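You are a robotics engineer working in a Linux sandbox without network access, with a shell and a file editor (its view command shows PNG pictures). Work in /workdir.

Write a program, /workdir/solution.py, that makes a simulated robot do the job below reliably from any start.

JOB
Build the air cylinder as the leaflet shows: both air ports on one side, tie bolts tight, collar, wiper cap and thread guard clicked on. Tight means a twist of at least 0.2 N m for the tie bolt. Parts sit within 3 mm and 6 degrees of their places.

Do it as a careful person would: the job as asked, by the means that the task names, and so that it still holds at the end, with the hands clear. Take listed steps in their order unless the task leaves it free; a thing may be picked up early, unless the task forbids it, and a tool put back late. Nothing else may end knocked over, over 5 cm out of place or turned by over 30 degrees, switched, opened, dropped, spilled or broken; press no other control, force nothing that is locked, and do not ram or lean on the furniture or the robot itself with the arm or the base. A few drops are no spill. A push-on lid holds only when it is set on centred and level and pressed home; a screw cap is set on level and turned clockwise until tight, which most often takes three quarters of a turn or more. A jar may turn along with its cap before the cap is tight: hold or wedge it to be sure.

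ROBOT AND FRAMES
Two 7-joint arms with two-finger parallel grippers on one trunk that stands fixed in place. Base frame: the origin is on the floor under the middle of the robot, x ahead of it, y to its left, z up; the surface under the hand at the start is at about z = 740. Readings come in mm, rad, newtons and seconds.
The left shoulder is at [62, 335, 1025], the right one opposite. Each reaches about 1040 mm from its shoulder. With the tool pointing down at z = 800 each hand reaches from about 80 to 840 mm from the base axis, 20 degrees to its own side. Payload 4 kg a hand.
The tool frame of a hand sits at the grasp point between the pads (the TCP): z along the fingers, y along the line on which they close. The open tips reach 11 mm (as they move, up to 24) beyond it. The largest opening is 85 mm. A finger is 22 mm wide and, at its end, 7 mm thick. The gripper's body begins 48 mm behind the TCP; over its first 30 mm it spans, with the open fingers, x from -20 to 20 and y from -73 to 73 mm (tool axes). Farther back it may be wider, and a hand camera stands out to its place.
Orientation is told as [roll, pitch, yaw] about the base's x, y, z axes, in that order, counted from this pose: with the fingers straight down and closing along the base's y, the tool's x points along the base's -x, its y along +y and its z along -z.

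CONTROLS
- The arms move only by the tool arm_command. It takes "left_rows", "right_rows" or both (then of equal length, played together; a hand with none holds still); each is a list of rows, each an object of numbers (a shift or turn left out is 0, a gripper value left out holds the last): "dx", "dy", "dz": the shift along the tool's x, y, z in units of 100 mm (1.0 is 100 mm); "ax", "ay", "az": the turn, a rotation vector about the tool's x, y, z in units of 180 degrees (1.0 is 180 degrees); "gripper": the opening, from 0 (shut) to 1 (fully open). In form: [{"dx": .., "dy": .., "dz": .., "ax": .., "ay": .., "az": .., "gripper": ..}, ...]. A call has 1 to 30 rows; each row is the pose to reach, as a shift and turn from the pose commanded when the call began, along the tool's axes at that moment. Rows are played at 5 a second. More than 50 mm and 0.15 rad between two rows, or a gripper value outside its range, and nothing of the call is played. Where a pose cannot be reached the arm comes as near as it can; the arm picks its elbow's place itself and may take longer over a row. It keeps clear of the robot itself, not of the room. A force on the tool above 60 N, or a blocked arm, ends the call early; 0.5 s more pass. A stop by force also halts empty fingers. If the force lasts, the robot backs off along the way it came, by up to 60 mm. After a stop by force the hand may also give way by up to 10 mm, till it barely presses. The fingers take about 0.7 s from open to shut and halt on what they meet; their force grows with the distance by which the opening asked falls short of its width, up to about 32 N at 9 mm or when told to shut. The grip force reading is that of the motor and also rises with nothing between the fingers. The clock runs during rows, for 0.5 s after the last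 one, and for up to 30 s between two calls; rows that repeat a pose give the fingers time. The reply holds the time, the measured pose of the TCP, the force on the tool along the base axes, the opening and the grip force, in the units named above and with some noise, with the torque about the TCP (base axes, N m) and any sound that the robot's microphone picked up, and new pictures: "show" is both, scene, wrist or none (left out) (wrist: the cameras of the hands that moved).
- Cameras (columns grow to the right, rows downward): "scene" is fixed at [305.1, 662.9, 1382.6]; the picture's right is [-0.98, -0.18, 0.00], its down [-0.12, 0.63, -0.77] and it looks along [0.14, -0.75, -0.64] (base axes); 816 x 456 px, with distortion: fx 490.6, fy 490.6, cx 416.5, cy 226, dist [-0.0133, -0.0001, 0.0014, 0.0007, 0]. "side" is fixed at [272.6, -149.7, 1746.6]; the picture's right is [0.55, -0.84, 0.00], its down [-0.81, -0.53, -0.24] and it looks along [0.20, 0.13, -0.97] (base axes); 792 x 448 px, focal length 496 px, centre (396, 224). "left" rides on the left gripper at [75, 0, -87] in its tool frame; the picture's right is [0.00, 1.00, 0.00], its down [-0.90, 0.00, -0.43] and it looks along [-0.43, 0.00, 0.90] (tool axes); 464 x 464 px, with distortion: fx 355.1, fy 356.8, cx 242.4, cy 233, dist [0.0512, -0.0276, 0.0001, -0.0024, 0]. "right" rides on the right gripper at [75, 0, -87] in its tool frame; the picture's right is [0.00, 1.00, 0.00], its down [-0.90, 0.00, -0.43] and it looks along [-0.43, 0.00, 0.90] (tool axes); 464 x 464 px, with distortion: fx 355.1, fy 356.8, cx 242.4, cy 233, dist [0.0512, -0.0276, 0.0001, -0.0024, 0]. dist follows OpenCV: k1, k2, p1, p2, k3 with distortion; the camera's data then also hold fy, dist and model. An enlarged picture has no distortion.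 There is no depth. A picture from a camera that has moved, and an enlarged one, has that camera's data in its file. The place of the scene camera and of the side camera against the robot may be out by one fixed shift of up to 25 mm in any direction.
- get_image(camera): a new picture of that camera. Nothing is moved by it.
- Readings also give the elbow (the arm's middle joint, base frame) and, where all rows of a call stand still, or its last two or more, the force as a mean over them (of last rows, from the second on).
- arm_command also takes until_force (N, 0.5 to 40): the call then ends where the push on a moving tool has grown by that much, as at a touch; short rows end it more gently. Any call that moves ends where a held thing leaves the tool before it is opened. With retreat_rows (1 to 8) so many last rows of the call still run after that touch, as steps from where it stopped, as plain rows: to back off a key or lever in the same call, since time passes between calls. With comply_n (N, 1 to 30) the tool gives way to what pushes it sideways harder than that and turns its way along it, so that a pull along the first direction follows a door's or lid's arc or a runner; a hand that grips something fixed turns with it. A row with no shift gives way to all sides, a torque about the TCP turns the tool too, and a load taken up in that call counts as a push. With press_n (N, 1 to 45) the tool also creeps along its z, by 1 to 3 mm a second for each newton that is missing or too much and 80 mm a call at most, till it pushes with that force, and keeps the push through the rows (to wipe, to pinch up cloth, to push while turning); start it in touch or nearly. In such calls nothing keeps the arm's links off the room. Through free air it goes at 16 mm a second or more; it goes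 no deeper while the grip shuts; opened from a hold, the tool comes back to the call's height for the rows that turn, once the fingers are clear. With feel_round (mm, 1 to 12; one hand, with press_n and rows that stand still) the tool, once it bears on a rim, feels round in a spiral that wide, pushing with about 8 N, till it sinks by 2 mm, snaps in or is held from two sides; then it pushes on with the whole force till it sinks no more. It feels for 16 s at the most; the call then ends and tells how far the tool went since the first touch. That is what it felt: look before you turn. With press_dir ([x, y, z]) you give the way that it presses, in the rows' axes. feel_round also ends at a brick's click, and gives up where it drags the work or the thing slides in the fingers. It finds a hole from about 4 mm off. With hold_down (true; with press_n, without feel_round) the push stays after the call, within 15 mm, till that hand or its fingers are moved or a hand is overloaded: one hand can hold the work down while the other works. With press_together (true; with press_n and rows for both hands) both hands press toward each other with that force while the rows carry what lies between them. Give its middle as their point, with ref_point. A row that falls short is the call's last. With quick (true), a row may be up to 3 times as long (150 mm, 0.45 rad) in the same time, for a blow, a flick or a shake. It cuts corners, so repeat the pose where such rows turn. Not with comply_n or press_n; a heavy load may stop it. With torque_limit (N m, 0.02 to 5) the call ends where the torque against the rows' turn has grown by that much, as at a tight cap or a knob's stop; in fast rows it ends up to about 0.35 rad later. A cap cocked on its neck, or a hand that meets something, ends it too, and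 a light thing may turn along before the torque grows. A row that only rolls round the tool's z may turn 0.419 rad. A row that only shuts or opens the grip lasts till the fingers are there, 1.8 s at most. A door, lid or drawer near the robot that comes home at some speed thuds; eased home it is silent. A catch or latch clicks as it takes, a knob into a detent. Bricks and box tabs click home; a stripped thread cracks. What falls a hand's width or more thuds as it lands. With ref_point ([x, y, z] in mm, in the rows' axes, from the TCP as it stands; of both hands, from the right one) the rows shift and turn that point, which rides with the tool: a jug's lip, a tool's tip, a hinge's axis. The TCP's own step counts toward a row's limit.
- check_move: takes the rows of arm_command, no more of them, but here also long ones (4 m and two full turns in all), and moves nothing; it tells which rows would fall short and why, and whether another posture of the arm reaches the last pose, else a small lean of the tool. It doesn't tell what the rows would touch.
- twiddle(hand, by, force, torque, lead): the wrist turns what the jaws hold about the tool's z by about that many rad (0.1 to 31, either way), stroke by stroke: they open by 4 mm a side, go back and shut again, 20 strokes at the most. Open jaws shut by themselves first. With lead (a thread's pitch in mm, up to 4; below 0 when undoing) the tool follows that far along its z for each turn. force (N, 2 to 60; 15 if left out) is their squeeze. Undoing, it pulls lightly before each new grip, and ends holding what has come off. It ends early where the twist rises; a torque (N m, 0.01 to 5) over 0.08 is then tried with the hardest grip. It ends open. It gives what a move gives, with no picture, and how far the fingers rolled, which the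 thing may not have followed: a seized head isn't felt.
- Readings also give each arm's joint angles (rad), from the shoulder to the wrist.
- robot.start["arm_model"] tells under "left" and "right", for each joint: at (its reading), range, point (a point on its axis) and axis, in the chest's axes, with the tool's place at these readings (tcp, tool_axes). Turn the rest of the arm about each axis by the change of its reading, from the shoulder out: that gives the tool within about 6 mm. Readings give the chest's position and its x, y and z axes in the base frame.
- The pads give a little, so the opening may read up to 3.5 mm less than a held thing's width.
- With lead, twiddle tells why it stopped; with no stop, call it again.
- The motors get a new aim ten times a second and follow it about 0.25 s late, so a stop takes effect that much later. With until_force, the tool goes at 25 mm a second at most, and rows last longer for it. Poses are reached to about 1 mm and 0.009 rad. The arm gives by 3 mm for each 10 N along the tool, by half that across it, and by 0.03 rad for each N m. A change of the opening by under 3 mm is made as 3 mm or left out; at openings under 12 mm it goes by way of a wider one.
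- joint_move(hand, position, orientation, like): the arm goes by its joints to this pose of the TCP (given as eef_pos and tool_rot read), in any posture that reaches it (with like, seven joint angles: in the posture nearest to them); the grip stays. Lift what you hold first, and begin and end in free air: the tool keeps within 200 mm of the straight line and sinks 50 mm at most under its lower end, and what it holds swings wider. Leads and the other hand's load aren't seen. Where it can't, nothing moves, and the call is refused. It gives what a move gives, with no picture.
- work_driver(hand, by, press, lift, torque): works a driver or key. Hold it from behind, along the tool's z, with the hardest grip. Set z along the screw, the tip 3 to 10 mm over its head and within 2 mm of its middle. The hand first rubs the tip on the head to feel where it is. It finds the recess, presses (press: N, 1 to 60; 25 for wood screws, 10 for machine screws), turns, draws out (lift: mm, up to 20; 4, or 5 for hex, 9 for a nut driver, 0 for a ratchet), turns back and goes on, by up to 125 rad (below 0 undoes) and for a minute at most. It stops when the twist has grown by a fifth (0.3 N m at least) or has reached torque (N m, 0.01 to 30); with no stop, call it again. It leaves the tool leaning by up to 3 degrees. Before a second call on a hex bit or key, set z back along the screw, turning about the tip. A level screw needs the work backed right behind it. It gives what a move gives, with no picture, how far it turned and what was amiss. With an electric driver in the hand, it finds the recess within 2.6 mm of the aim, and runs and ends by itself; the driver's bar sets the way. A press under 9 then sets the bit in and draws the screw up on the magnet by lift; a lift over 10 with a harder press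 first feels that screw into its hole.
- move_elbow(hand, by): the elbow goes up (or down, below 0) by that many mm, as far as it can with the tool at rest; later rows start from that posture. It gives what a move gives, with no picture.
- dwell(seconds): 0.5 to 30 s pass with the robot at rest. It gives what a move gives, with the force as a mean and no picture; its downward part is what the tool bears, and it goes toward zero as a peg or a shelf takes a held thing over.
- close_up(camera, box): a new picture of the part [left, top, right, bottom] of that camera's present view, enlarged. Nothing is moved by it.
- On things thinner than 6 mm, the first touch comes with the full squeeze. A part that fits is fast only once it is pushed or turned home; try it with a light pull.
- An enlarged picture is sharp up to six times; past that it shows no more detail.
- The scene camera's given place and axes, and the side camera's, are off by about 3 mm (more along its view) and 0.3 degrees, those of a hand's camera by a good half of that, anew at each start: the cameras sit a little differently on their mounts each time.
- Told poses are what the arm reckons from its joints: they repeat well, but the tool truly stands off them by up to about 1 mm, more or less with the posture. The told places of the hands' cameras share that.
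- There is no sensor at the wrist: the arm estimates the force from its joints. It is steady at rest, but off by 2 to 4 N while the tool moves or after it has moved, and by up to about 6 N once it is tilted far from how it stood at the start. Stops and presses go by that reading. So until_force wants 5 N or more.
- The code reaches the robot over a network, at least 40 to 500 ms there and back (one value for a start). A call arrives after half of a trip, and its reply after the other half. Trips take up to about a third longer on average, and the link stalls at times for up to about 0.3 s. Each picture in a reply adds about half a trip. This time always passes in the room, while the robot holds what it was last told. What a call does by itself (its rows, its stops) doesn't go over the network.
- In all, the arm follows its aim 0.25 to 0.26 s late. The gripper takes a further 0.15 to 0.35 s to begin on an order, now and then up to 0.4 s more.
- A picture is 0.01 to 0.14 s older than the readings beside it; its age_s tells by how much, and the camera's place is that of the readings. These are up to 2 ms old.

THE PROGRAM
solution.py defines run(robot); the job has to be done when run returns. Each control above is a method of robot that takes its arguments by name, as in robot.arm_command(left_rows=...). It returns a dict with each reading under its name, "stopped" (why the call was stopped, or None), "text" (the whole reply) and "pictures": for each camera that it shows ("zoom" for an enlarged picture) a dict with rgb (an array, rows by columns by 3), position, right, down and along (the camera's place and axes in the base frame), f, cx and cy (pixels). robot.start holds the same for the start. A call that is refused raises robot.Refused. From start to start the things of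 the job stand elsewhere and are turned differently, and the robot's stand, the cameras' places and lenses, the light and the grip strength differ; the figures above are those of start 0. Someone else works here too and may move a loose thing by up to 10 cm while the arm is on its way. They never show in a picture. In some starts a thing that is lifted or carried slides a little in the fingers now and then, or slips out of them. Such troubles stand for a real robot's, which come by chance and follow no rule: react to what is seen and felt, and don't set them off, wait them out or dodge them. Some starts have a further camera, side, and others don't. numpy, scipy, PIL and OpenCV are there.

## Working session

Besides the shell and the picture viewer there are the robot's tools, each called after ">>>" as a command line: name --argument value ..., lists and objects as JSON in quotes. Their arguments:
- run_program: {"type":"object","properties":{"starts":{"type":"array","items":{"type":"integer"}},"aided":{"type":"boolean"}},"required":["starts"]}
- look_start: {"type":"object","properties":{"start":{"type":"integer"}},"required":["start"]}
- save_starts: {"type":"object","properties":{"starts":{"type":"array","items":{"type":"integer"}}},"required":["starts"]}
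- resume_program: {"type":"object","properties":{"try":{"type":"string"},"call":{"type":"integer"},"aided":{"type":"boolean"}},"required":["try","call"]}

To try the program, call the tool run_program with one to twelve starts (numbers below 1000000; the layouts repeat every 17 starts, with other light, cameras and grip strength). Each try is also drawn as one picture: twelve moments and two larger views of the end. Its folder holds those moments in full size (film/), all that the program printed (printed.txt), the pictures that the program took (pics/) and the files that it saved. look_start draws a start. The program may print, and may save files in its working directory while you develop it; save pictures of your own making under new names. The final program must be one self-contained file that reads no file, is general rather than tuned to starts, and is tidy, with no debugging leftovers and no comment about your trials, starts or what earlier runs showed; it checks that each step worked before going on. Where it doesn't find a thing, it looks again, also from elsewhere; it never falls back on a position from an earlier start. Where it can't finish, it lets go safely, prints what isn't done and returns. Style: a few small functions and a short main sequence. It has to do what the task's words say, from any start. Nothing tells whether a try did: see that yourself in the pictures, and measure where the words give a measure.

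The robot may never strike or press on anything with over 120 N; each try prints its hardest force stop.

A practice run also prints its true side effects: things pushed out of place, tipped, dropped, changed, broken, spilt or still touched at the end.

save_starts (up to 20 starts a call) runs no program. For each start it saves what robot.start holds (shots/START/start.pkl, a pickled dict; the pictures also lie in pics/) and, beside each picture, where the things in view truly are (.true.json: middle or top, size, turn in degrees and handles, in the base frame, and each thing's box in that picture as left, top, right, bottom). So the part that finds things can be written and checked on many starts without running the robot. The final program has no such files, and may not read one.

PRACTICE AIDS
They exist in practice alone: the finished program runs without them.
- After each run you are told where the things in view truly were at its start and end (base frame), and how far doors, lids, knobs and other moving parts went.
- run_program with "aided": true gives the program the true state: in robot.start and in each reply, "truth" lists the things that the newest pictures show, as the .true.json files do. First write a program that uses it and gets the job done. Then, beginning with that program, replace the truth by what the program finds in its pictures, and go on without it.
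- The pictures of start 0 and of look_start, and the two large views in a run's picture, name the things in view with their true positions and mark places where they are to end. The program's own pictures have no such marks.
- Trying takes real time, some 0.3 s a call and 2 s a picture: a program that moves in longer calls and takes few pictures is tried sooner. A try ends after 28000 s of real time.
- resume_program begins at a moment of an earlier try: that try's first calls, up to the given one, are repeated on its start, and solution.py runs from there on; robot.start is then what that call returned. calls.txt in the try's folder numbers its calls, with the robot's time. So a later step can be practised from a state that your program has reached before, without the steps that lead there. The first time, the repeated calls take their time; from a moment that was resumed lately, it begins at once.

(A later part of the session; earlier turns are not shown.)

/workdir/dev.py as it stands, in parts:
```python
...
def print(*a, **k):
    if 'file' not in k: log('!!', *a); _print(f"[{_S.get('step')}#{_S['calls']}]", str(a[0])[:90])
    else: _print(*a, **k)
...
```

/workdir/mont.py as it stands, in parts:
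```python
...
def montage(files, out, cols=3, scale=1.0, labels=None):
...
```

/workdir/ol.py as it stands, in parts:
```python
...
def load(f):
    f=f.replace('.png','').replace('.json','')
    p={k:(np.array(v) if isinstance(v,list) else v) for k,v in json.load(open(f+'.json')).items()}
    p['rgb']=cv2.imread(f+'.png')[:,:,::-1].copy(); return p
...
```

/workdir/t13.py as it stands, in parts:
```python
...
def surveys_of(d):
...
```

>>> run_program --starts '[68,69,71,72,73,75,76,77]' --aided true

```text
start 68: the program ran to its end; ended at 653 s after 275 calls; force stops 0; side effects: cyl barrel was dropped, not set down; cyl rod was dropped, not set down; cyl bolt1 was dropped, not set down; cyl bolt0 was dropped, not set down; picture: runs/038_start68/film.png
truly, at the start (base frame, mm): cylinder base middle [439.0, 129.0, 762.0], turned -89.0 degrees; barrel seal middle [565.0, -40.0, 755.0], turned -90.0 degrees; bumper ring middle [342.0, 76.0, 744.0], turned -72.0 degrees; piston rod middle [309.0, -172.0, 828.0], turned -171.0 degrees; piston seal middle [372.0, -254.0, 744.0], turned -135.0 degrees; guide ring middle [477.0, -140.0, 745.0], turned -15.0 degrees; magnet ring middle [317.0, 264.0, 744.0], turned 68.0 degrees; piston seal middle [393.0, -172.0, 744.0], turned 82.0 degrees; piston disc middle [365.0, -69.0, 744.0], turned -164.0 degrees; cylinder barrel middle [508.0, 306.0, 788.0], turned 102.0 degrees; stepped seal middle [560.0, 150.0, 745.0], turned 162.0 degrees; cylinder head middle [414.0, -362.0, 759.0], turned 96.0 degrees; guide bush middle [652.0, -257.0, 753.0], turned 63.0 degrees; tie bolt middle [566.0, -111.0, 826.0], turned -90.0 degrees; tie bolt middle [566.0, -167.0, 826.0], turned -90.0 degrees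; tie bolt middle [566.0, -223.0, 826.0], turned -90.0 degrees
truly, at the end (base frame, mm): cylinder base middle [439.0, 129.0, 762.0], turned -89.0 degrees; barrel seal middle [570.0, -39.0, 756.0], turned -92.0 degrees; bumper ring middle [342.0, 76.0, 744.0], turned -72.0 degrees; piston rod middle [421.0, 58.0, 828.0], turned -85.0 degrees; piston seal middle [372.0, -254.0, 744.0], turned -135.0 degrees; guide ring middle [477.0, -140.0, 745.0], turned -15.0 degrees; magnet ring middle [317.0, 264.0, 744.0], turned 68.0 degrees; piston seal middle [454.0, -18.0, 744.0], turned -25.0 degrees; piston disc middle [573.0, 61.0, 744.0], turned 37.0 degrees; cylinder barrel middle [501.0, 264.0, 788.0], turned 85.0 degrees; stepped seal middle [557.0, 187.0, 745.0], turned 104.0 degrees; cylinder head middle [414.0, -362.0, 759.0], turned 96.0 degrees; guide bush middle [563.0, 189.0, 751.0], turned 16.0 degrees; tie bolt middle [474.0, 38.0, 748.0], turned -64.0 degrees; tie bolt middle [593.0, -23.0, 759.0], turned -34.0 degrees; tie bolt middle [566.0, -223.0, 826.0], turned -90.0 degrees

start 69: the program ran to its end; ended at 647 s after 290 calls; force stops 0; side effects: cyl guard on the floor; cyl rod was dropped, not set down; cyl bolt1 was dropped, not set down; cyl bolt0 was dropped, not set down; cyl barrel was dropped, not set down; picture: runs/038_start69/film.png
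truly, at the start (base frame, mm): cylinder base middle [443.0, 56.0, 762.0], turned -93.0 degrees; barrel seal middle [565.0, -40.0, 755.0], turned -90.0 degrees; bumper ring middle [445.0, 288.0, 744.0], turned -57.0 degrees; piston rod middle [734.0, -277.0, 828.0], turned 149.0 degrees; piston seal middle [304.0, -208.0, 744.0], turned -150.0 degrees; guide ring middle [454.0, -122.0, 745.0], turned -133.0 degrees; magnet ring middle [427.0, 171.0, 744.0], turned 165.0 degrees; piston seal middle [316.0, -46.0, 744.0], turned 158.0 degrees; piston disc middle [347.0, 59.0, 744.0], turned -172.0 degrees; cylinder barrel middle [588.0, 57.0, 788.0], turned -100.0 degrees; stepped seal middle [585.0, 156.0, 745.0], turned -107.0 degrees; cylinder head middle [421.0, -221.0, 759.0], turned -81.0 degrees; guide bush middle [489.0, -336.0, 753.0], turned -67.0 degrees; tie bolt middle [566.0, -111.0, 826.0], turned -90.0 degrees; tie bolt middle [566.0, -167.0, 826.0], turned -90.0 degrees; tie bolt middle [566.0, -223.0, 826.0], turned -90.0 degrees
truly, at the end (base frame, mm): cylinder base middle [443.0, 56.0, 762.0], turned -93.0 degrees; barrel seal middle [545.0, -47.0, 751.0], turned -68.0 degrees; bumper ring middle [502.0, 172.0, 744.0], turned -96.0 degrees; piston rod middle [449.0, -52.0, 757.0], turned 94.0 degrees; piston seal middle [304.0, -208.0, 744.0], turned -150.0 degrees; guide ring middle [453.0, -125.0, 745.0], turned -133.0 degrees; magnet ring middle [427.0, 171.0, 744.0], turned 165.0 degrees; piston seal middle [403.0, 7.0, 763.0], turned 78.0 degrees; piston disc middle [394.0, 57.0, 763.0], turned 95.0 degrees; cylinder barrel middle [597.0, 65.0, 769.0], turned -91.0 degrees; stepped seal middle [476.0, 70.0, 784.0], turned -114.0 degrees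; cylinder head middle [421.0, -221.0, 759.0], turned -81.0 degrees; guide bush middle [466.0, -365.0, 752.0], turned -7.0 degrees; tie bolt middle [569.0, 0.0, 748.0], turned -110.0 degrees; tie bolt middle [562.0, -77.0, 752.0], turned -76.0 degrees; tie bolt middle [566.0, -223.0, 826.0], turned -90.0 degrees

start 71: the program ran to its end; ended at 657 s after 295 calls; force stops 0; side effects: cyl bolt0 was dropped, not set down; cyl barrel was dropped, not set down; cyl rod was dropped, not set down; cyl bolt1 was dropped, not set down; picture: runs/038_start71/film.png
truly, at the start (base frame, mm): cylinder base middle [509.0, 16.0, 762.0], turned -95.0 degrees; barrel seal middle [665.0, -140.0, 755.0], turned -90.0 degrees; bumper ring middle [592.0, 229.0, 744.0], turned 113.0 degrees; piston rod middle [497.0, -223.0, 828.0], turned -165.0 degrees; piston seal middle [465.0, -128.0, 744.0], turned -31.0 degrees; guide ring middle [515.0, -511.0, 745.0], turned -19.0 degrees; magnet ring middle [478.0, 186.0, 744.0], turned -40.0 degrees; piston seal middle [451.0, -416.0, 744.0], turned 68.0 degrees; piston disc middle [715.0, -45.0, 744.0], turned 91.0 degrees; cylinder barrel middle [403.0, 89.0, 788.0], turned 1.0 degrees; stepped seal middle [621.0, 69.0, 745.0], turned -179.0 degrees; cylinder head middle [801.0, -452.0, 759.0], turned -57.0 degrees; guide bush middle [604.0, -171.0, 753.0], turned -90.0 degrees; tie bolt middle [666.0, -211.0, 826.0], turned -90.0 degrees; tie bolt middle [666.0, -267.0, 826.0], turned -90.0 degrees; tie bolt middle [666.0, -323.0, 826.0], turned -90.0 degrees
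truly, at the end (base frame, mm): cylinder base middle [509.0, 16.0, 762.0], turned -95.0 degrees; barrel seal middle [659.0, -142.0, 758.0], turned -94.0 degrees; bumper ring middle [530.0, 38.0, 784.0], turned -59.0 degrees; piston rod middle [516.0, -131.0, 828.0], turned -121.0 degrees; piston seal middle [462.0, -132.0, 744.0], turned -30.0 degrees; guide ring middle [515.0, -511.0, 745.0], turned -19.0 degrees; magnet ring middle [478.0, 186.0, 744.0], turned -40.0 degrees; piston seal middle [573.0, -217.0, 744.0], turned 115.0 degrees; piston disc middle [677.0, -24.0, 744.0], turned 67.0 degrees; cylinder barrel middle [425.0, 75.0, 788.0], turned -19.0 degrees; stepped seal middle [608.0, 60.0, 745.0], turned 174.0 degrees; cylinder head middle [801.0, -452.0, 759.0], turned -57.0 degrees; guide bush middle [539.0, -13.0, 787.0], turned -123.0 degrees; tie bolt middle [596.0, -169.0, 754.0], turned 151.0 degrees; tie bolt middle [536.0, -118.0, 748.0], turned -119.0 degrees; tie bolt middle [666.0, -323.0, 826.0], turned -90.0 degrees

start 72: the program ran to its end; ended at 602 s after 280 calls; force stops 0; side effects: cyl barrel was dropped, not set down; cyl rod was dropped, not set down; cyl bolt0 was dropped, not set down; cyl bolt1 was dropped, not set down; picture: runs/038_start72/film.png
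truly, at the start (base frame, mm): cylinder base middle [511.0, 95.0, 762.0], turned -87.0 degrees; barrel seal middle [565.0, -40.0, 755.0], turned -90.0 degrees; bumper ring middle [408.0, 100.0, 744.0], turned 74.0 degrees; piston rod middle [652.0, -382.0, 828.0], turned -77.0 degrees; piston seal middle [443.0, -246.0, 744.0], turned -174.0 degrees; guide ring middle [708.0, -248.0, 745.0], turned -53.0 degrees; magnet ring middle [384.0, 309.0, 744.0], turned -19.0 degrees; piston seal middle [360.0, -102.0, 744.0], turned 129.0 degrees; piston disc middle [619.0, -42.0, 744.0], turned -139.0 degrees; cylinder barrel middle [455.0, -39.0, 788.0], turned 113.0 degrees; stepped seal middle [488.0, 236.0, 745.0], turned -136.0 degrees; cylinder head middle [337.0, -360.0, 759.0], turned -37.0 degrees; guide bush middle [388.0, -179.0, 753.0], turned -98.0 degrees; tie bolt middle [566.0, -111.0, 826.0], turned -90.0 degrees; tie bolt middle [566.0, -167.0, 826.0], turned -90.0 degrees; tie bolt middle [566.0, -223.0, 826.0], turned -90.0 degrees
truly, at the end (base frame, mm): cylinder base middle [511.0, 95.0, 762.0], turned -87.0 degrees; barrel seal middle [562.0, -45.0, 756.0], turned -92.0 degrees; bumper ring middle [415.0, 144.0, 744.0], turned -106.0 degrees; piston rod middle [570.0, 17.0, 828.0], turned -52.0 degrees; piston seal middle [470.0, -209.0, 744.0], turned 159.0 degrees; guide ring middle [720.0, -279.0, 745.0], turned -64.0 degrees; magnet ring middle [384.0, 309.0, 744.0], turned -19.0 degrees; piston seal middle [360.0, -105.0, 744.0], turned 130.0 degrees; piston disc middle [609.0, -23.0, 747.0], turned -128.0 degrees; cylinder barrel middle [332.0, 84.0, 769.0], turned 101.0 degrees; stepped seal middle [507.0, 204.0, 745.0], turned -159.0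 degrees; cylinder head middle [337.0, -360.0, 759.0], turned -37.0 degrees; guide bush middle [309.0, -156.0, 753.0], turned -94.0 degrees; tie bolt middle [525.0, -24.0, 758.0], turned 67.0 degrees; tie bolt middle [656.0, -111.0, 750.0], turned 110.0 degrees; tie bolt middle [566.0, -223.0, 826.0], turned -90.0 degrees

start 73: the program ran to its end; ended at 651 s after 288 calls; force stops 0; side effects: cyl barrel was dropped, not set down; cyl bolt0 was dropped, not set down; cyl bolt1 was dropped, not set down; cyl rod was dropped, not set down; picture: runs/038_start73/film.png
truly, at the start (base frame, mm): cylinder base middle [597.0, 66.0, 762.0], turned -64.0 degrees; barrel seal middle [715.0, -90.0, 755.0], turned -90.0 degrees; bumper ring middle [537.0, 330.0, 744.0], turned -171.0 degrees; piston rod middle [591.0, -359.0, 828.0], turned -151.0 degrees; piston seal middle [483.0, -33.0, 744.0], turned -8.0 degrees; guide ring middle [766.0, -68.0, 745.0], turned 139.0 degrees; magnet ring middle [460.0, 156.0, 744.0], turned -128.0 degrees; piston seal middle [595.0, -69.0, 744.0], turned 47.0 degrees; piston disc middle [528.0, -212.0, 744.0], turned -19.0 degrees; cylinder barrel middle [758.0, 49.0, 788.0], turned -148.0 degrees; stepped seal middle [594.0, 224.0, 745.0], turned 74.0 degrees; cylinder head middle [850.0, -350.0, 759.0], turned -144.0 degrees; guide bush middle [533.0, -151.0, 753.0], turned -175.0 degrees; tie bolt middle [716.0, -161.0, 826.0], turned -90.0 degrees; tie bolt middle [716.0, -217.0, 826.0], turned -90.0 degrees; tie bolt middle [716.0, -273.0, 826.0], turned -90.0 degrees
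truly, at the end (base frame, mm): cylinder base middle [597.0, 66.0, 762.0], turned -64.0 degrees; barrel seal middle [716.0, -90.0, 755.0], turned -90.0 degrees; bumper ring middle [601.0, 135.0, 754.0], turned 147.0 degrees; piston rod middle [626.0, -232.0, 828.0], turned -126.0 degrees; piston seal middle [539.0, -1.0, 752.0], turned -3.0 degrees; guide ring middle [766.0, -68.0, 745.0], turned 139.0 degrees; magnet ring middle [460.0, 159.0, 744.0], turned -129.0 degrees; piston seal middle [547.0, -23.0, 744.0], turned 46.0 degrees; piston disc middle [559.0, -155.0, 744.0], turned 2.0 degrees; cylinder barrel middle [811.0, -122.0, 769.0], turned 174.0 degrees; stepped seal middle [597.0, 208.0, 745.0], turned 71.0 degrees; cylinder head middle [850.0, -350.0, 759.0], turned -144.0 degrees; guide bush middle [455.0, 124.0, 751.0], turned 86.0 degrees; tie bolt middle [584.0, -36.0, 748.0], turned -63.0 degrees; tie bolt middle [633.0, -53.0, 753.0], turned 20.0 degrees; tie bolt middle [716.0, -273.0, 826.0], turned -90.0 degrees

start 75: the program ran to its end; ended at 661 s after 302 calls; force stops 0; side effects: cyl bolt1 was dropped, not set down; cyl bolt0 was dropped, not set down; cyl rod was dropped, not set down; cyl barrel was dropped, not set down; picture: runs/038_start75/film.png
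truly, at the start (base frame, mm): cylinder base middle [623.0, -25.0, 762.0], turned 171.0 degrees; barrel seal middle [715.0, -140.0, 755.0], turned -90.0 degrees; bumper ring middle [465.0, -129.0, 744.0], turned 85.0 degrees; piston rod middle [492.0, -518.0, 828.0], turned 138.0 degrees; piston seal middle [505.0, 38.0, 744.0], turned 45.0 degrees; guide ring middle [574.0, -188.0, 745.0], turned 134.0 degrees; magnet ring middle [649.0, 181.0, 744.0], turned -76.0 degrees; piston seal middle [661.0, -139.0, 744.0], turned -95.0 degrees; piston disc middle [515.0, 125.0, 744.0], turned -92.0 degrees; cylinder barrel middle [750.0, 185.0, 788.0], turned 44.0 degrees; stepped seal middle [640.0, 95.0, 745.0], turned 109.0 degrees; cylinder head middle [630.0, -445.0, 759.0], turned -70.0 degrees; guide bush middle [623.0, -315.0, 753.0], turned 179.0 degrees; tie bolt middle [716.0, -211.0, 826.0], turned -90.0 degrees; tie bolt middle [716.0, -267.0, 826.0], turned -90.0 degrees; tie bolt middle [716.0, -323.0, 826.0], turned -90.0 degrees
truly, at the end (base frame, mm): cylinder base middle [445.0, -31.0, 762.0], turned 170.0 degrees; barrel seal middle [715.0, -140.0, 755.0], turned -90.0 degrees; bumper ring middle [438.0, -134.0, 744.0], turned 86.0 degrees; piston rod middle [523.0, -188.0, 757.0], turned -16.0 degrees; piston seal middle [436.0, 43.0, 744.0], turned -46.0 degrees; guide ring middle [586.0, -184.0, 745.0], turned 140.0 degrees; magnet ring middle [649.0, 181.0, 744.0], turned -76.0 degrees; piston seal middle [661.0, -139.0, 744.0], turned -95.0 degrees; piston disc middle [436.0, 138.0, 744.0], turned -94.0 degrees; cylinder barrel middle [619.0, -26.0, 769.0], turned -114.0 degrees; stepped seal middle [526.0, -37.0, 750.0], turned 78.0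 degrees; cylinder head middle [630.0, -445.0, 759.0], turned -70.0 degrees; guide bush middle [523.0, -84.0, 753.0], turned -168.0 degrees; tie bolt middle [610.0, -214.0, 748.0], turned -82.0 degrees; tie bolt middle [614.0, -242.0, 748.0], turned -72.0 degrees; tie bolt middle [716.0, -323.0, 826.0], turned -90.0 degrees

start 76: the program ran to its end; ended at 723 s after 285 calls; force stops 0; side effects: cyl barrel was dropped, not set down; cyl rod was dropped, not set down; cyl bolt0 was dropped, not set down; cyl bolt1 was dropped, not set down; picture: runs/038_start76/film.png
truly, at the start (base frame, mm): cylinder base middle [400.0, -32.0, 762.0], turned -85.0 degrees; barrel seal middle [565.0, -140.0, 755.0], turned -90.0 degrees; bumper ring middle [328.0, -224.0, 744.0], turned 101.0 degrees; piston rod middle [466.0, -237.0, 828.0], turned 104.0 degrees; piston seal middle [592.0, 52.0, 744.0], turned 118.0 degrees; guide ring middle [488.0, -162.0, 745.0], turned 175.0 degrees; magnet ring middle [341.0, 147.0, 744.0], turned -107.0 degrees; piston seal middle [289.0, -421.0, 744.0], turned -127.0 degrees; piston disc middle [474.0, -349.0, 744.0], turned 170.0 degrees; cylinder barrel middle [558.0, -35.0, 788.0], turned -103.0 degrees; stepped seal middle [286.0, 23.0, 745.0], turned 70.0 degrees; cylinder head middle [385.0, -434.0, 759.0], turned -6.0 degrees; guide bush middle [695.0, -415.0, 753.0], turned 70.0 degrees; tie bolt middle [566.0, -211.0, 826.0], turned -90.0 degrees; tie bolt middle [566.0, -267.0, 826.0], turned -90.0 degrees; tie bolt middle [566.0, -323.0, 826.0], turned -90.0 degrees
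truly, at the end (base frame, mm): cylinder base middle [400.0, -32.0, 762.0], turned -85.0 degrees; barrel seal middle [565.0, -140.0, 757.0], turned -89.0 degrees; bumper ring middle [487.0, 24.0, 744.0], turned -148.0 degrees; piston rod middle [458.0, -213.0, 756.0], turned 44.0 degrees; piston seal middle [560.0, 45.0, 744.0], turned 62.0 degrees; guide ring middle [508.0, -173.0, 745.0], turned 147.0 degrees; magnet ring middle [341.0, 147.0, 744.0], turned -107.0 degrees; piston seal middle [289.0, -421.0, 744.0], turned -127.0 degrees; piston disc middle [449.0, -117.0, 762.0], turned 176.0 degrees; cylinder barrel middle [544.0, -32.0, 788.0], turned -124.0 degrees; stepped seal middle [338.0, -22.0, 759.0], turned -62.0 degrees; cylinder head middle [385.0, -434.0, 759.0], turned -6.0 degrees; guide bush middle [671.0, -296.0, 753.0], turned 24.0 degrees; tie bolt middle [573.0, -139.0, 761.0], turned -95.0 degrees; tie bolt middle [586.0, -160.0, 760.0], turned -98.0 degrees; tie bolt middle [566.0, -323.0, 826.0], turned -90.0 degrees

start 77: the program ran to its end; ended at 750 s after 284 calls; force stops 0; side effects: cyl bumper is still touched; cyl bolt1 was dropped, not set down; cyl rod was dropped, not set down; cyl barrel was dropped, not set down; cyl bolt0 was dropped, not set down; picture: runs/038_start77/film.png
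truly, at the start (base frame, mm): cylinder base middle [462.0, 77.0, 762.0], turned -91.0 degrees; barrel seal middle [565.0, -40.0, 755.0], turned -90.0 degrees; bumper ring middle [317.0, 109.0, 744.0], turned -20.0 degrees; piston rod middle [723.0, -178.0, 828.0], turned 71.0 degrees; piston seal middle [363.0, 29.0, 744.0], turned -176.0 degrees; guide ring middle [379.0, -285.0, 745.0], turned 63.0 degrees; magnet ring middle [423.0, 239.0, 744.0], turned 103.0 degrees; piston seal middle [314.0, -128.0, 744.0], turned -96.0 degrees; piston disc middle [366.0, -45.0, 744.0], turned -107.0 degrees; cylinder barrel middle [332.0, 191.0, 788.0], turned 87.0 degrees; stepped seal middle [601.0, 49.0, 745.0], turned -86.0 degrees; cylinder head middle [453.0, -174.0, 759.0], turned -91.0 degrees; guide bush middle [552.0, 167.0, 753.0], turned -60.0 degrees; tie bolt middle [566.0, -111.0, 826.0], turned -90.0 degrees; tie bolt middle [566.0, -167.0, 826.0], turned -90.0 degrees; tie bolt middle [566.0, -223.0, 826.0], turned -90.0 degrees
truly, at the end (base frame, mm): cylinder base middle [462.0, 77.0, 762.0], turned -91.0 degrees; barrel seal middle [570.0, -35.0, 756.0], turned -91.0 degrees; bumper ring middle [36.0, -104.0, 744.0], turned -141.0 degrees; piston rod middle [590.0, 8.0, 828.0], turned 111.0 degrees; piston seal middle [363.0, 30.0, 744.0], turned -176.0 degrees; guide ring middle [379.0, -285.0, 745.0], turned 63.0 degrees; magnet ring middle [422.0, 240.0, 744.0], turned 102.0 degrees; piston seal middle [386.0, 15.0, 751.0], turned -94.0 degrees; piston disc middle [433.0, 10.0, 751.0], turned -174.0 degrees; cylinder barrel middle [428.0, 178.0, 769.0], turned 110.0 degrees; stepped seal middle [497.0, 73.0, 783.0], turned -80.0 degrees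; cylinder head middle [453.0, -174.0, 759.0], turned -91.0 degrees; guide bush middle [546.0, 158.0, 753.0], turned -62.0 degrees; tie bolt middle [658.0, -174.0, 748.0], turned 69.0 degrees; tie bolt middle [598.0, -40.0, 758.0], turned -48.0 degrees; tie bolt middle [566.0, -223.0, 826.0], turned -90.0 degrees
```

```bash
cd /workdir; cat > t19.py <<'E'
from t13 import *
ims=[];labs=[]
for s in sys.argv[1:]:
    d=glob.glob(f'runs/038_start{s}')[0]; S=surveys_of(d); step,call,cur=S[-1]
    for k in (2,3,5):
        ims.append(cv2.resize(cv2.imread(cur[k][0])[:330],None,fx=1.15,fy=1.15)); labs.append(f'{s} {len(S)} {k}')
montage(ims,'m1.png',3,1.0,labs)
E
python3 t19.py 68 69 71 72; cp m1.png m2.png; python3 t19.py 73 75 76 77; grep -h "^!!" runs/038_*/log.txt
```

```text
!! the thread guard slipped out of the fingers
!! the fingers do not get down round the stepped seal
!! something is in the way of the hand
!! the fingers missed the guide bush
!! the fingers do not get down round the wiper cap
!! the bumper ring slipped out of the fingers
!! the wiper cap is not where it was
!! the thread guard slipped out of the fingers
!! the guide bush slipped out of the fingers
!! the piston disc is not where it was
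!! the bumper ring is not where it was
!! the wiper cap is not where it was
```

View /workdir/m2.png

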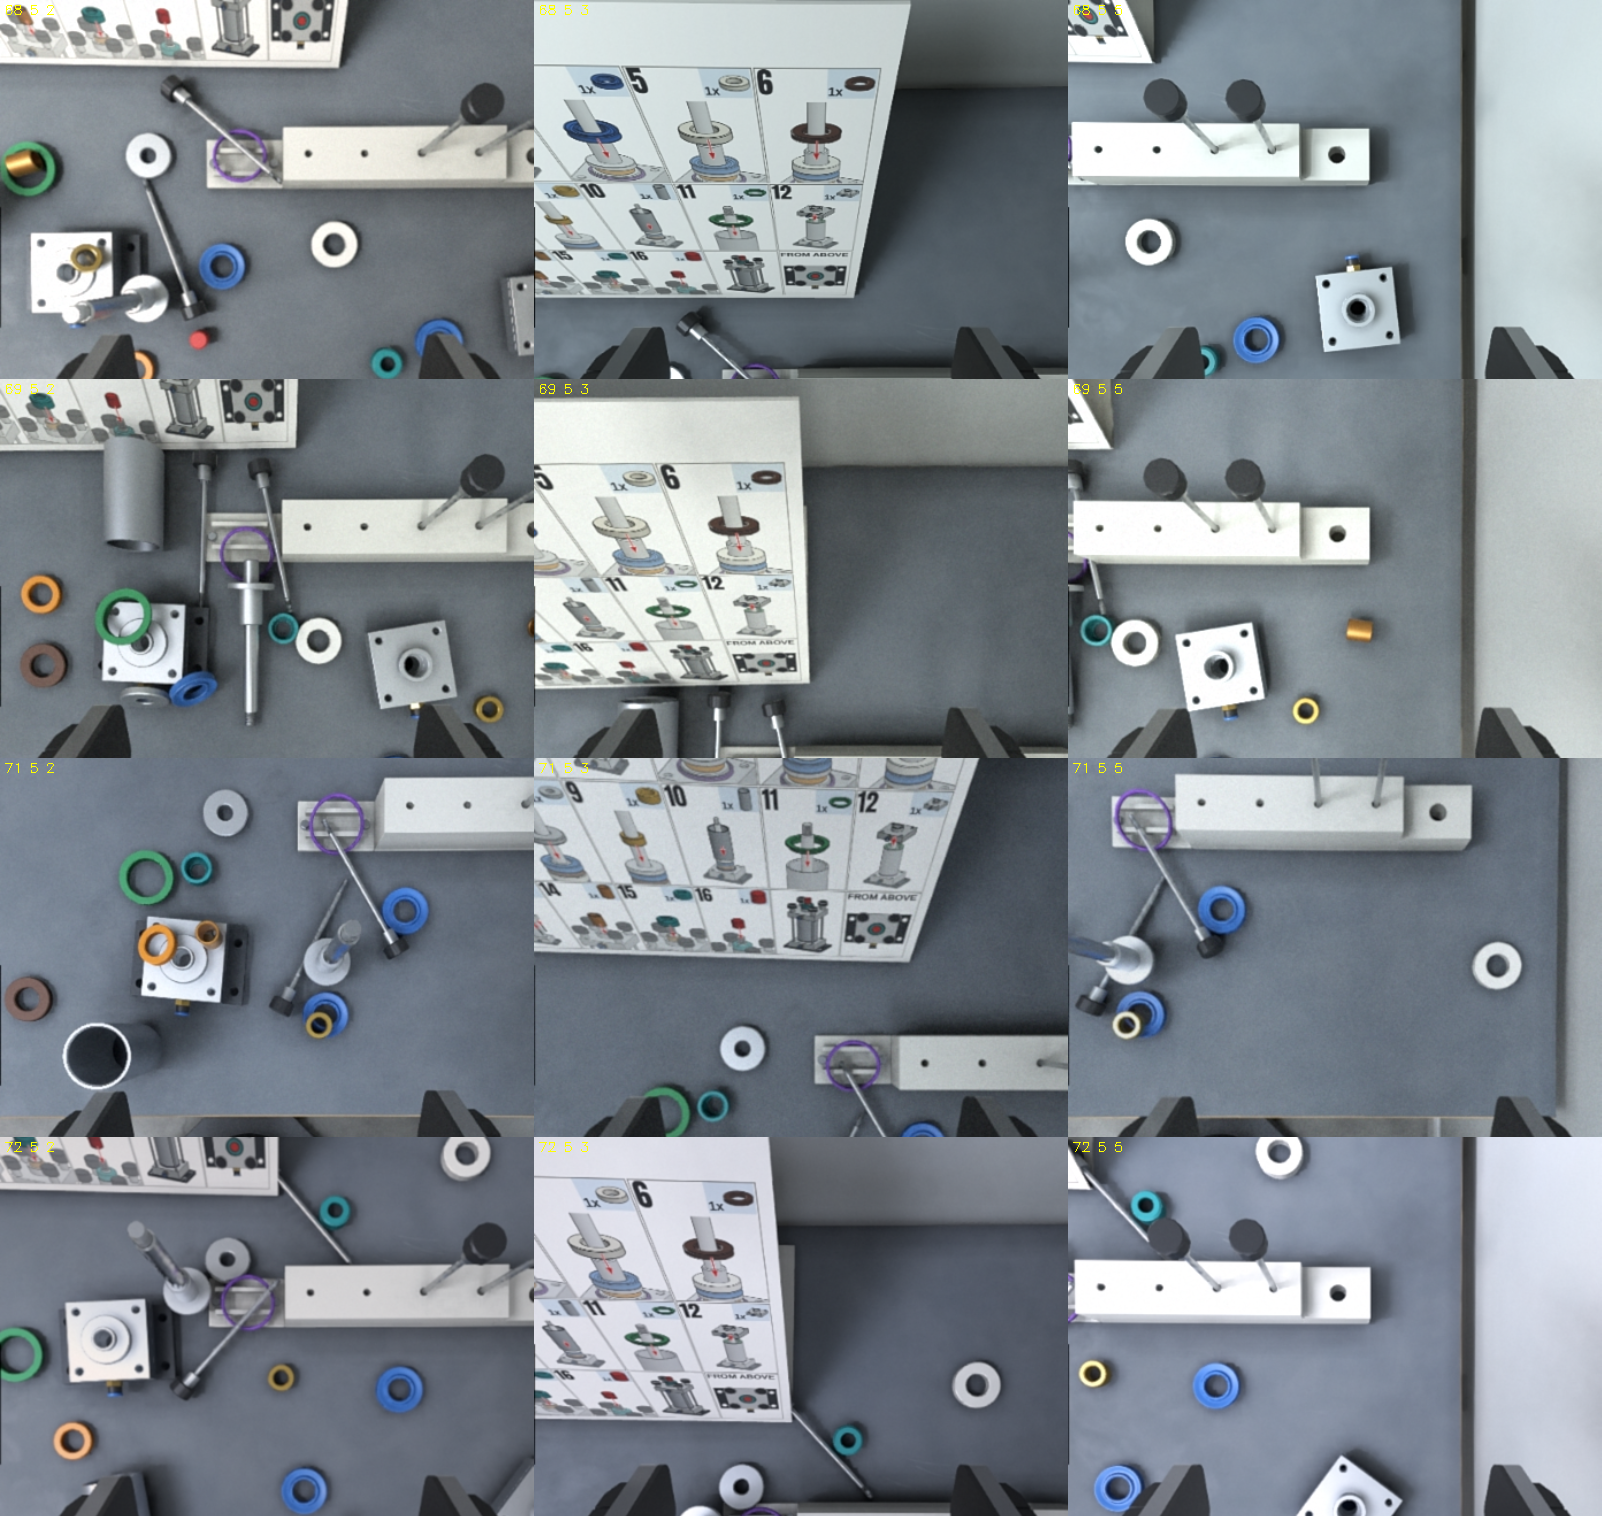

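View /workdir/m1.png

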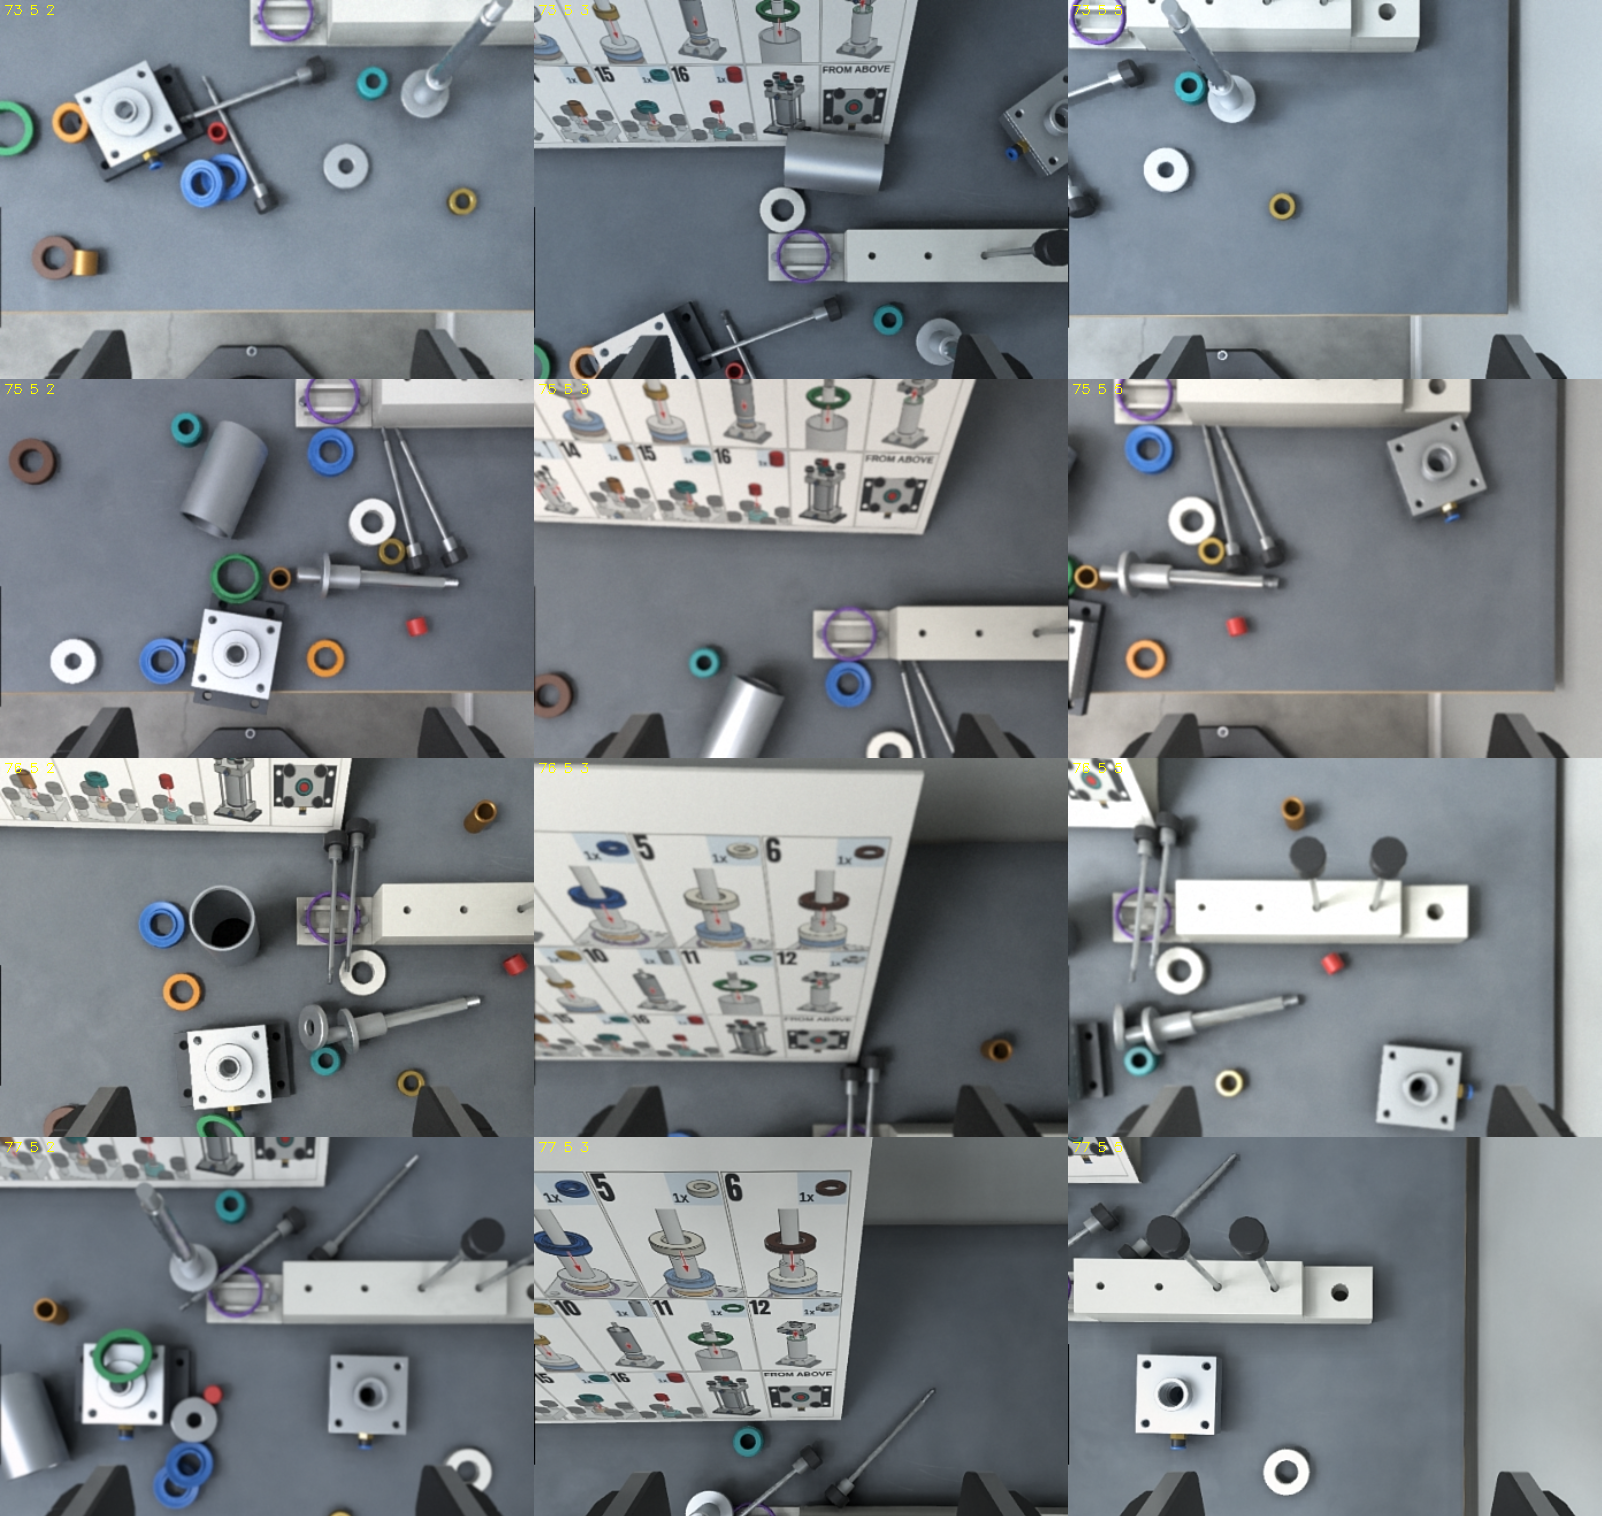

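```bash
cd /workdir; python3 - <<'E'
import pickle
D=pickle.load(open('runs/038_start69/dev.pkl','rb')); R=D['replies']
ks=[k for k in R if R[k][0]=='get_image'][-6:]
t=R[ks[2]][1]['truth']; print(type(t), t.keys() if isinstance(t,dict) else len(t))
T=t['things'] if isinstance(t,dict) else t
for x in T: print({k:v for k,v in x.items() if k not in('handles',)})
E
grep -n "038_start\|DROP" runs/038_start69/log.txt | head -20
```

```text
<class 'list'> 16
{'name': 'cylinder base', 'centre': [443.0, 56.0, 762.0], 'size': [120.0, 96.0, 45.0], 'yaw': -93.0, 'tilt': 0, 'foot_top_z': [740.0, 785.0]}
{'name': 'barrel seal', 'centre': [545.0, -47.0, 751.0], 'size': [57.0, 57.0, 4.0], 'yaw': -68.0, 'tilt': 20, 'foot_top_z': [738.0, 765.0]}
{'name': 'bumper ring', 'centre': [502.0, 172.0, 744.0], 'size': [40.0, 40.0, 8.0], 'yaw': -96.0, 'tilt': 0, 'foot_top_z': [740.0, 748.0]}
{'name': 'piston rod', 'centre': [449.0, -52.0, 757.0], 'size': [48.0, 48.0, 176.0], 'yaw': 94.0, 'tilt': 97, 'foot_top_z': [713.0, 801.0]}
{'name': 'piston seal', 'centre': [304.0, -208.0, 744.0], 'size': [49.0, 49.0, 9.0], 'yaw': -150.0, 'tilt': 0, 'foot_top_z': [740.0, 749.0]}
{'name': 'guide ring', 'centre': [453.0, -125.0, 745.0], 'size': [49.0, 49.0, 10.0], 'yaw': -133.0, 'tilt': 0, 'foot_top_z': [740.0, 750.0]}
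{'name': 'magnet ring', 'centre': [427.0, 171.0, 744.0], 'size': [47.0, 47.0, 8.0], 'yaw': 165.0, 'tilt': 0, 'foot_top_z': [740.0, 748.0]}
{'name': 'piston seal', 'centre': [403.0, 7.0, 763.0], 'size': [49.0, 49.0, 9.0], 'yaw': 78.0, 'tilt': 62, 'foot_top_z': [732.0, 794.0]}
{'name': 'piston disc', 'centre': [394.0, 57.0, 763.0], 'size': [48.0, 48.0, 8.0], 'yaw': 95.0, 'tilt': 64, 'foot_top_z': [736.0, 789.0]}
{'name': 'cylinder barrel', 'centre': [597.0, 65.0, 769.0], 'size': [57.0, 57.0, 96.0], 'yaw': -91.0, 'tilt': 90, 'foot_top_z': [730.0, 807.0]}
{'name': 'stepped seal', 'centre': [476.0, 70.0, 784.0], 'size': [57.0, 57.0, 9.0], 'yaw': -114.0, 'tilt': 15, 'foot_top_z': [770.0, 799.0]}
{'name': 'cylinder head', 'centre': [421.0, -221.0, 759.0], 'size': [80.0, 96.0, 38.0], 'yaw': -81.0, 'tilt': 0, 'foot_top_z': [740.0, 778.0]}
{'name': 'guide bush', 'centre': [466.0, -365.0, 752.0], 'size': [23.0, 23.0, 26.0], 'yaw': -7.0, 'tilt': 90, 'foot_top_z': [739.0, 765.0]}
{'name': 'tie bolt', 'centre': [569.0, 0.0, 748.0], 'size': [25.0, 25.0, 161.0], 'yaw': -110.0, 'tilt': 86, 'foot_top_z': [728.0, 768.0]}
{'name': 'tie bolt', 'centre': [562.0, -77.0, 752.0], 'size': [25.0, 25.0, 161.0], 'yaw': -76.0, 'tilt': 90, 'foot_top_z': [737.0, 767.0]}
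{'name': 'tie bolt', 'centre': [566.0, -223.0, 826.0], 'size': [25.0, 25.0, 161.0], 'yaw': -90.0, 'tilt': 1, 'foot_top_z': [745.0, 906.0]}
90:DROP thread guard [ 476.47 -274.53  957.47]
104:DROP tie bolt [507.97 -19.58 953.94]
118:DROP collar [ 377.82 -301.41  956.06]
157:DROP guide bush [ 515.88 -140.42  957.62]
171:DROP tie bolt [502.31 -23.19 953.  ]
185:DROP wiper cap [473.32  -0.42 957.1 ]
224:DROP barrel [502.73  62.94 957.91]
241:DROP stepped seal [470.9   65.31 953.85]
256:DROP piston seal [398.99   7.12 954.99]
295:DROP piston rod [556.13  -0.43 957.6 ]
309:DROP piston disc [427.98  58.98 953.8 ]
325:DROP bumper ring [462.74 104.98 951.8 ]
```

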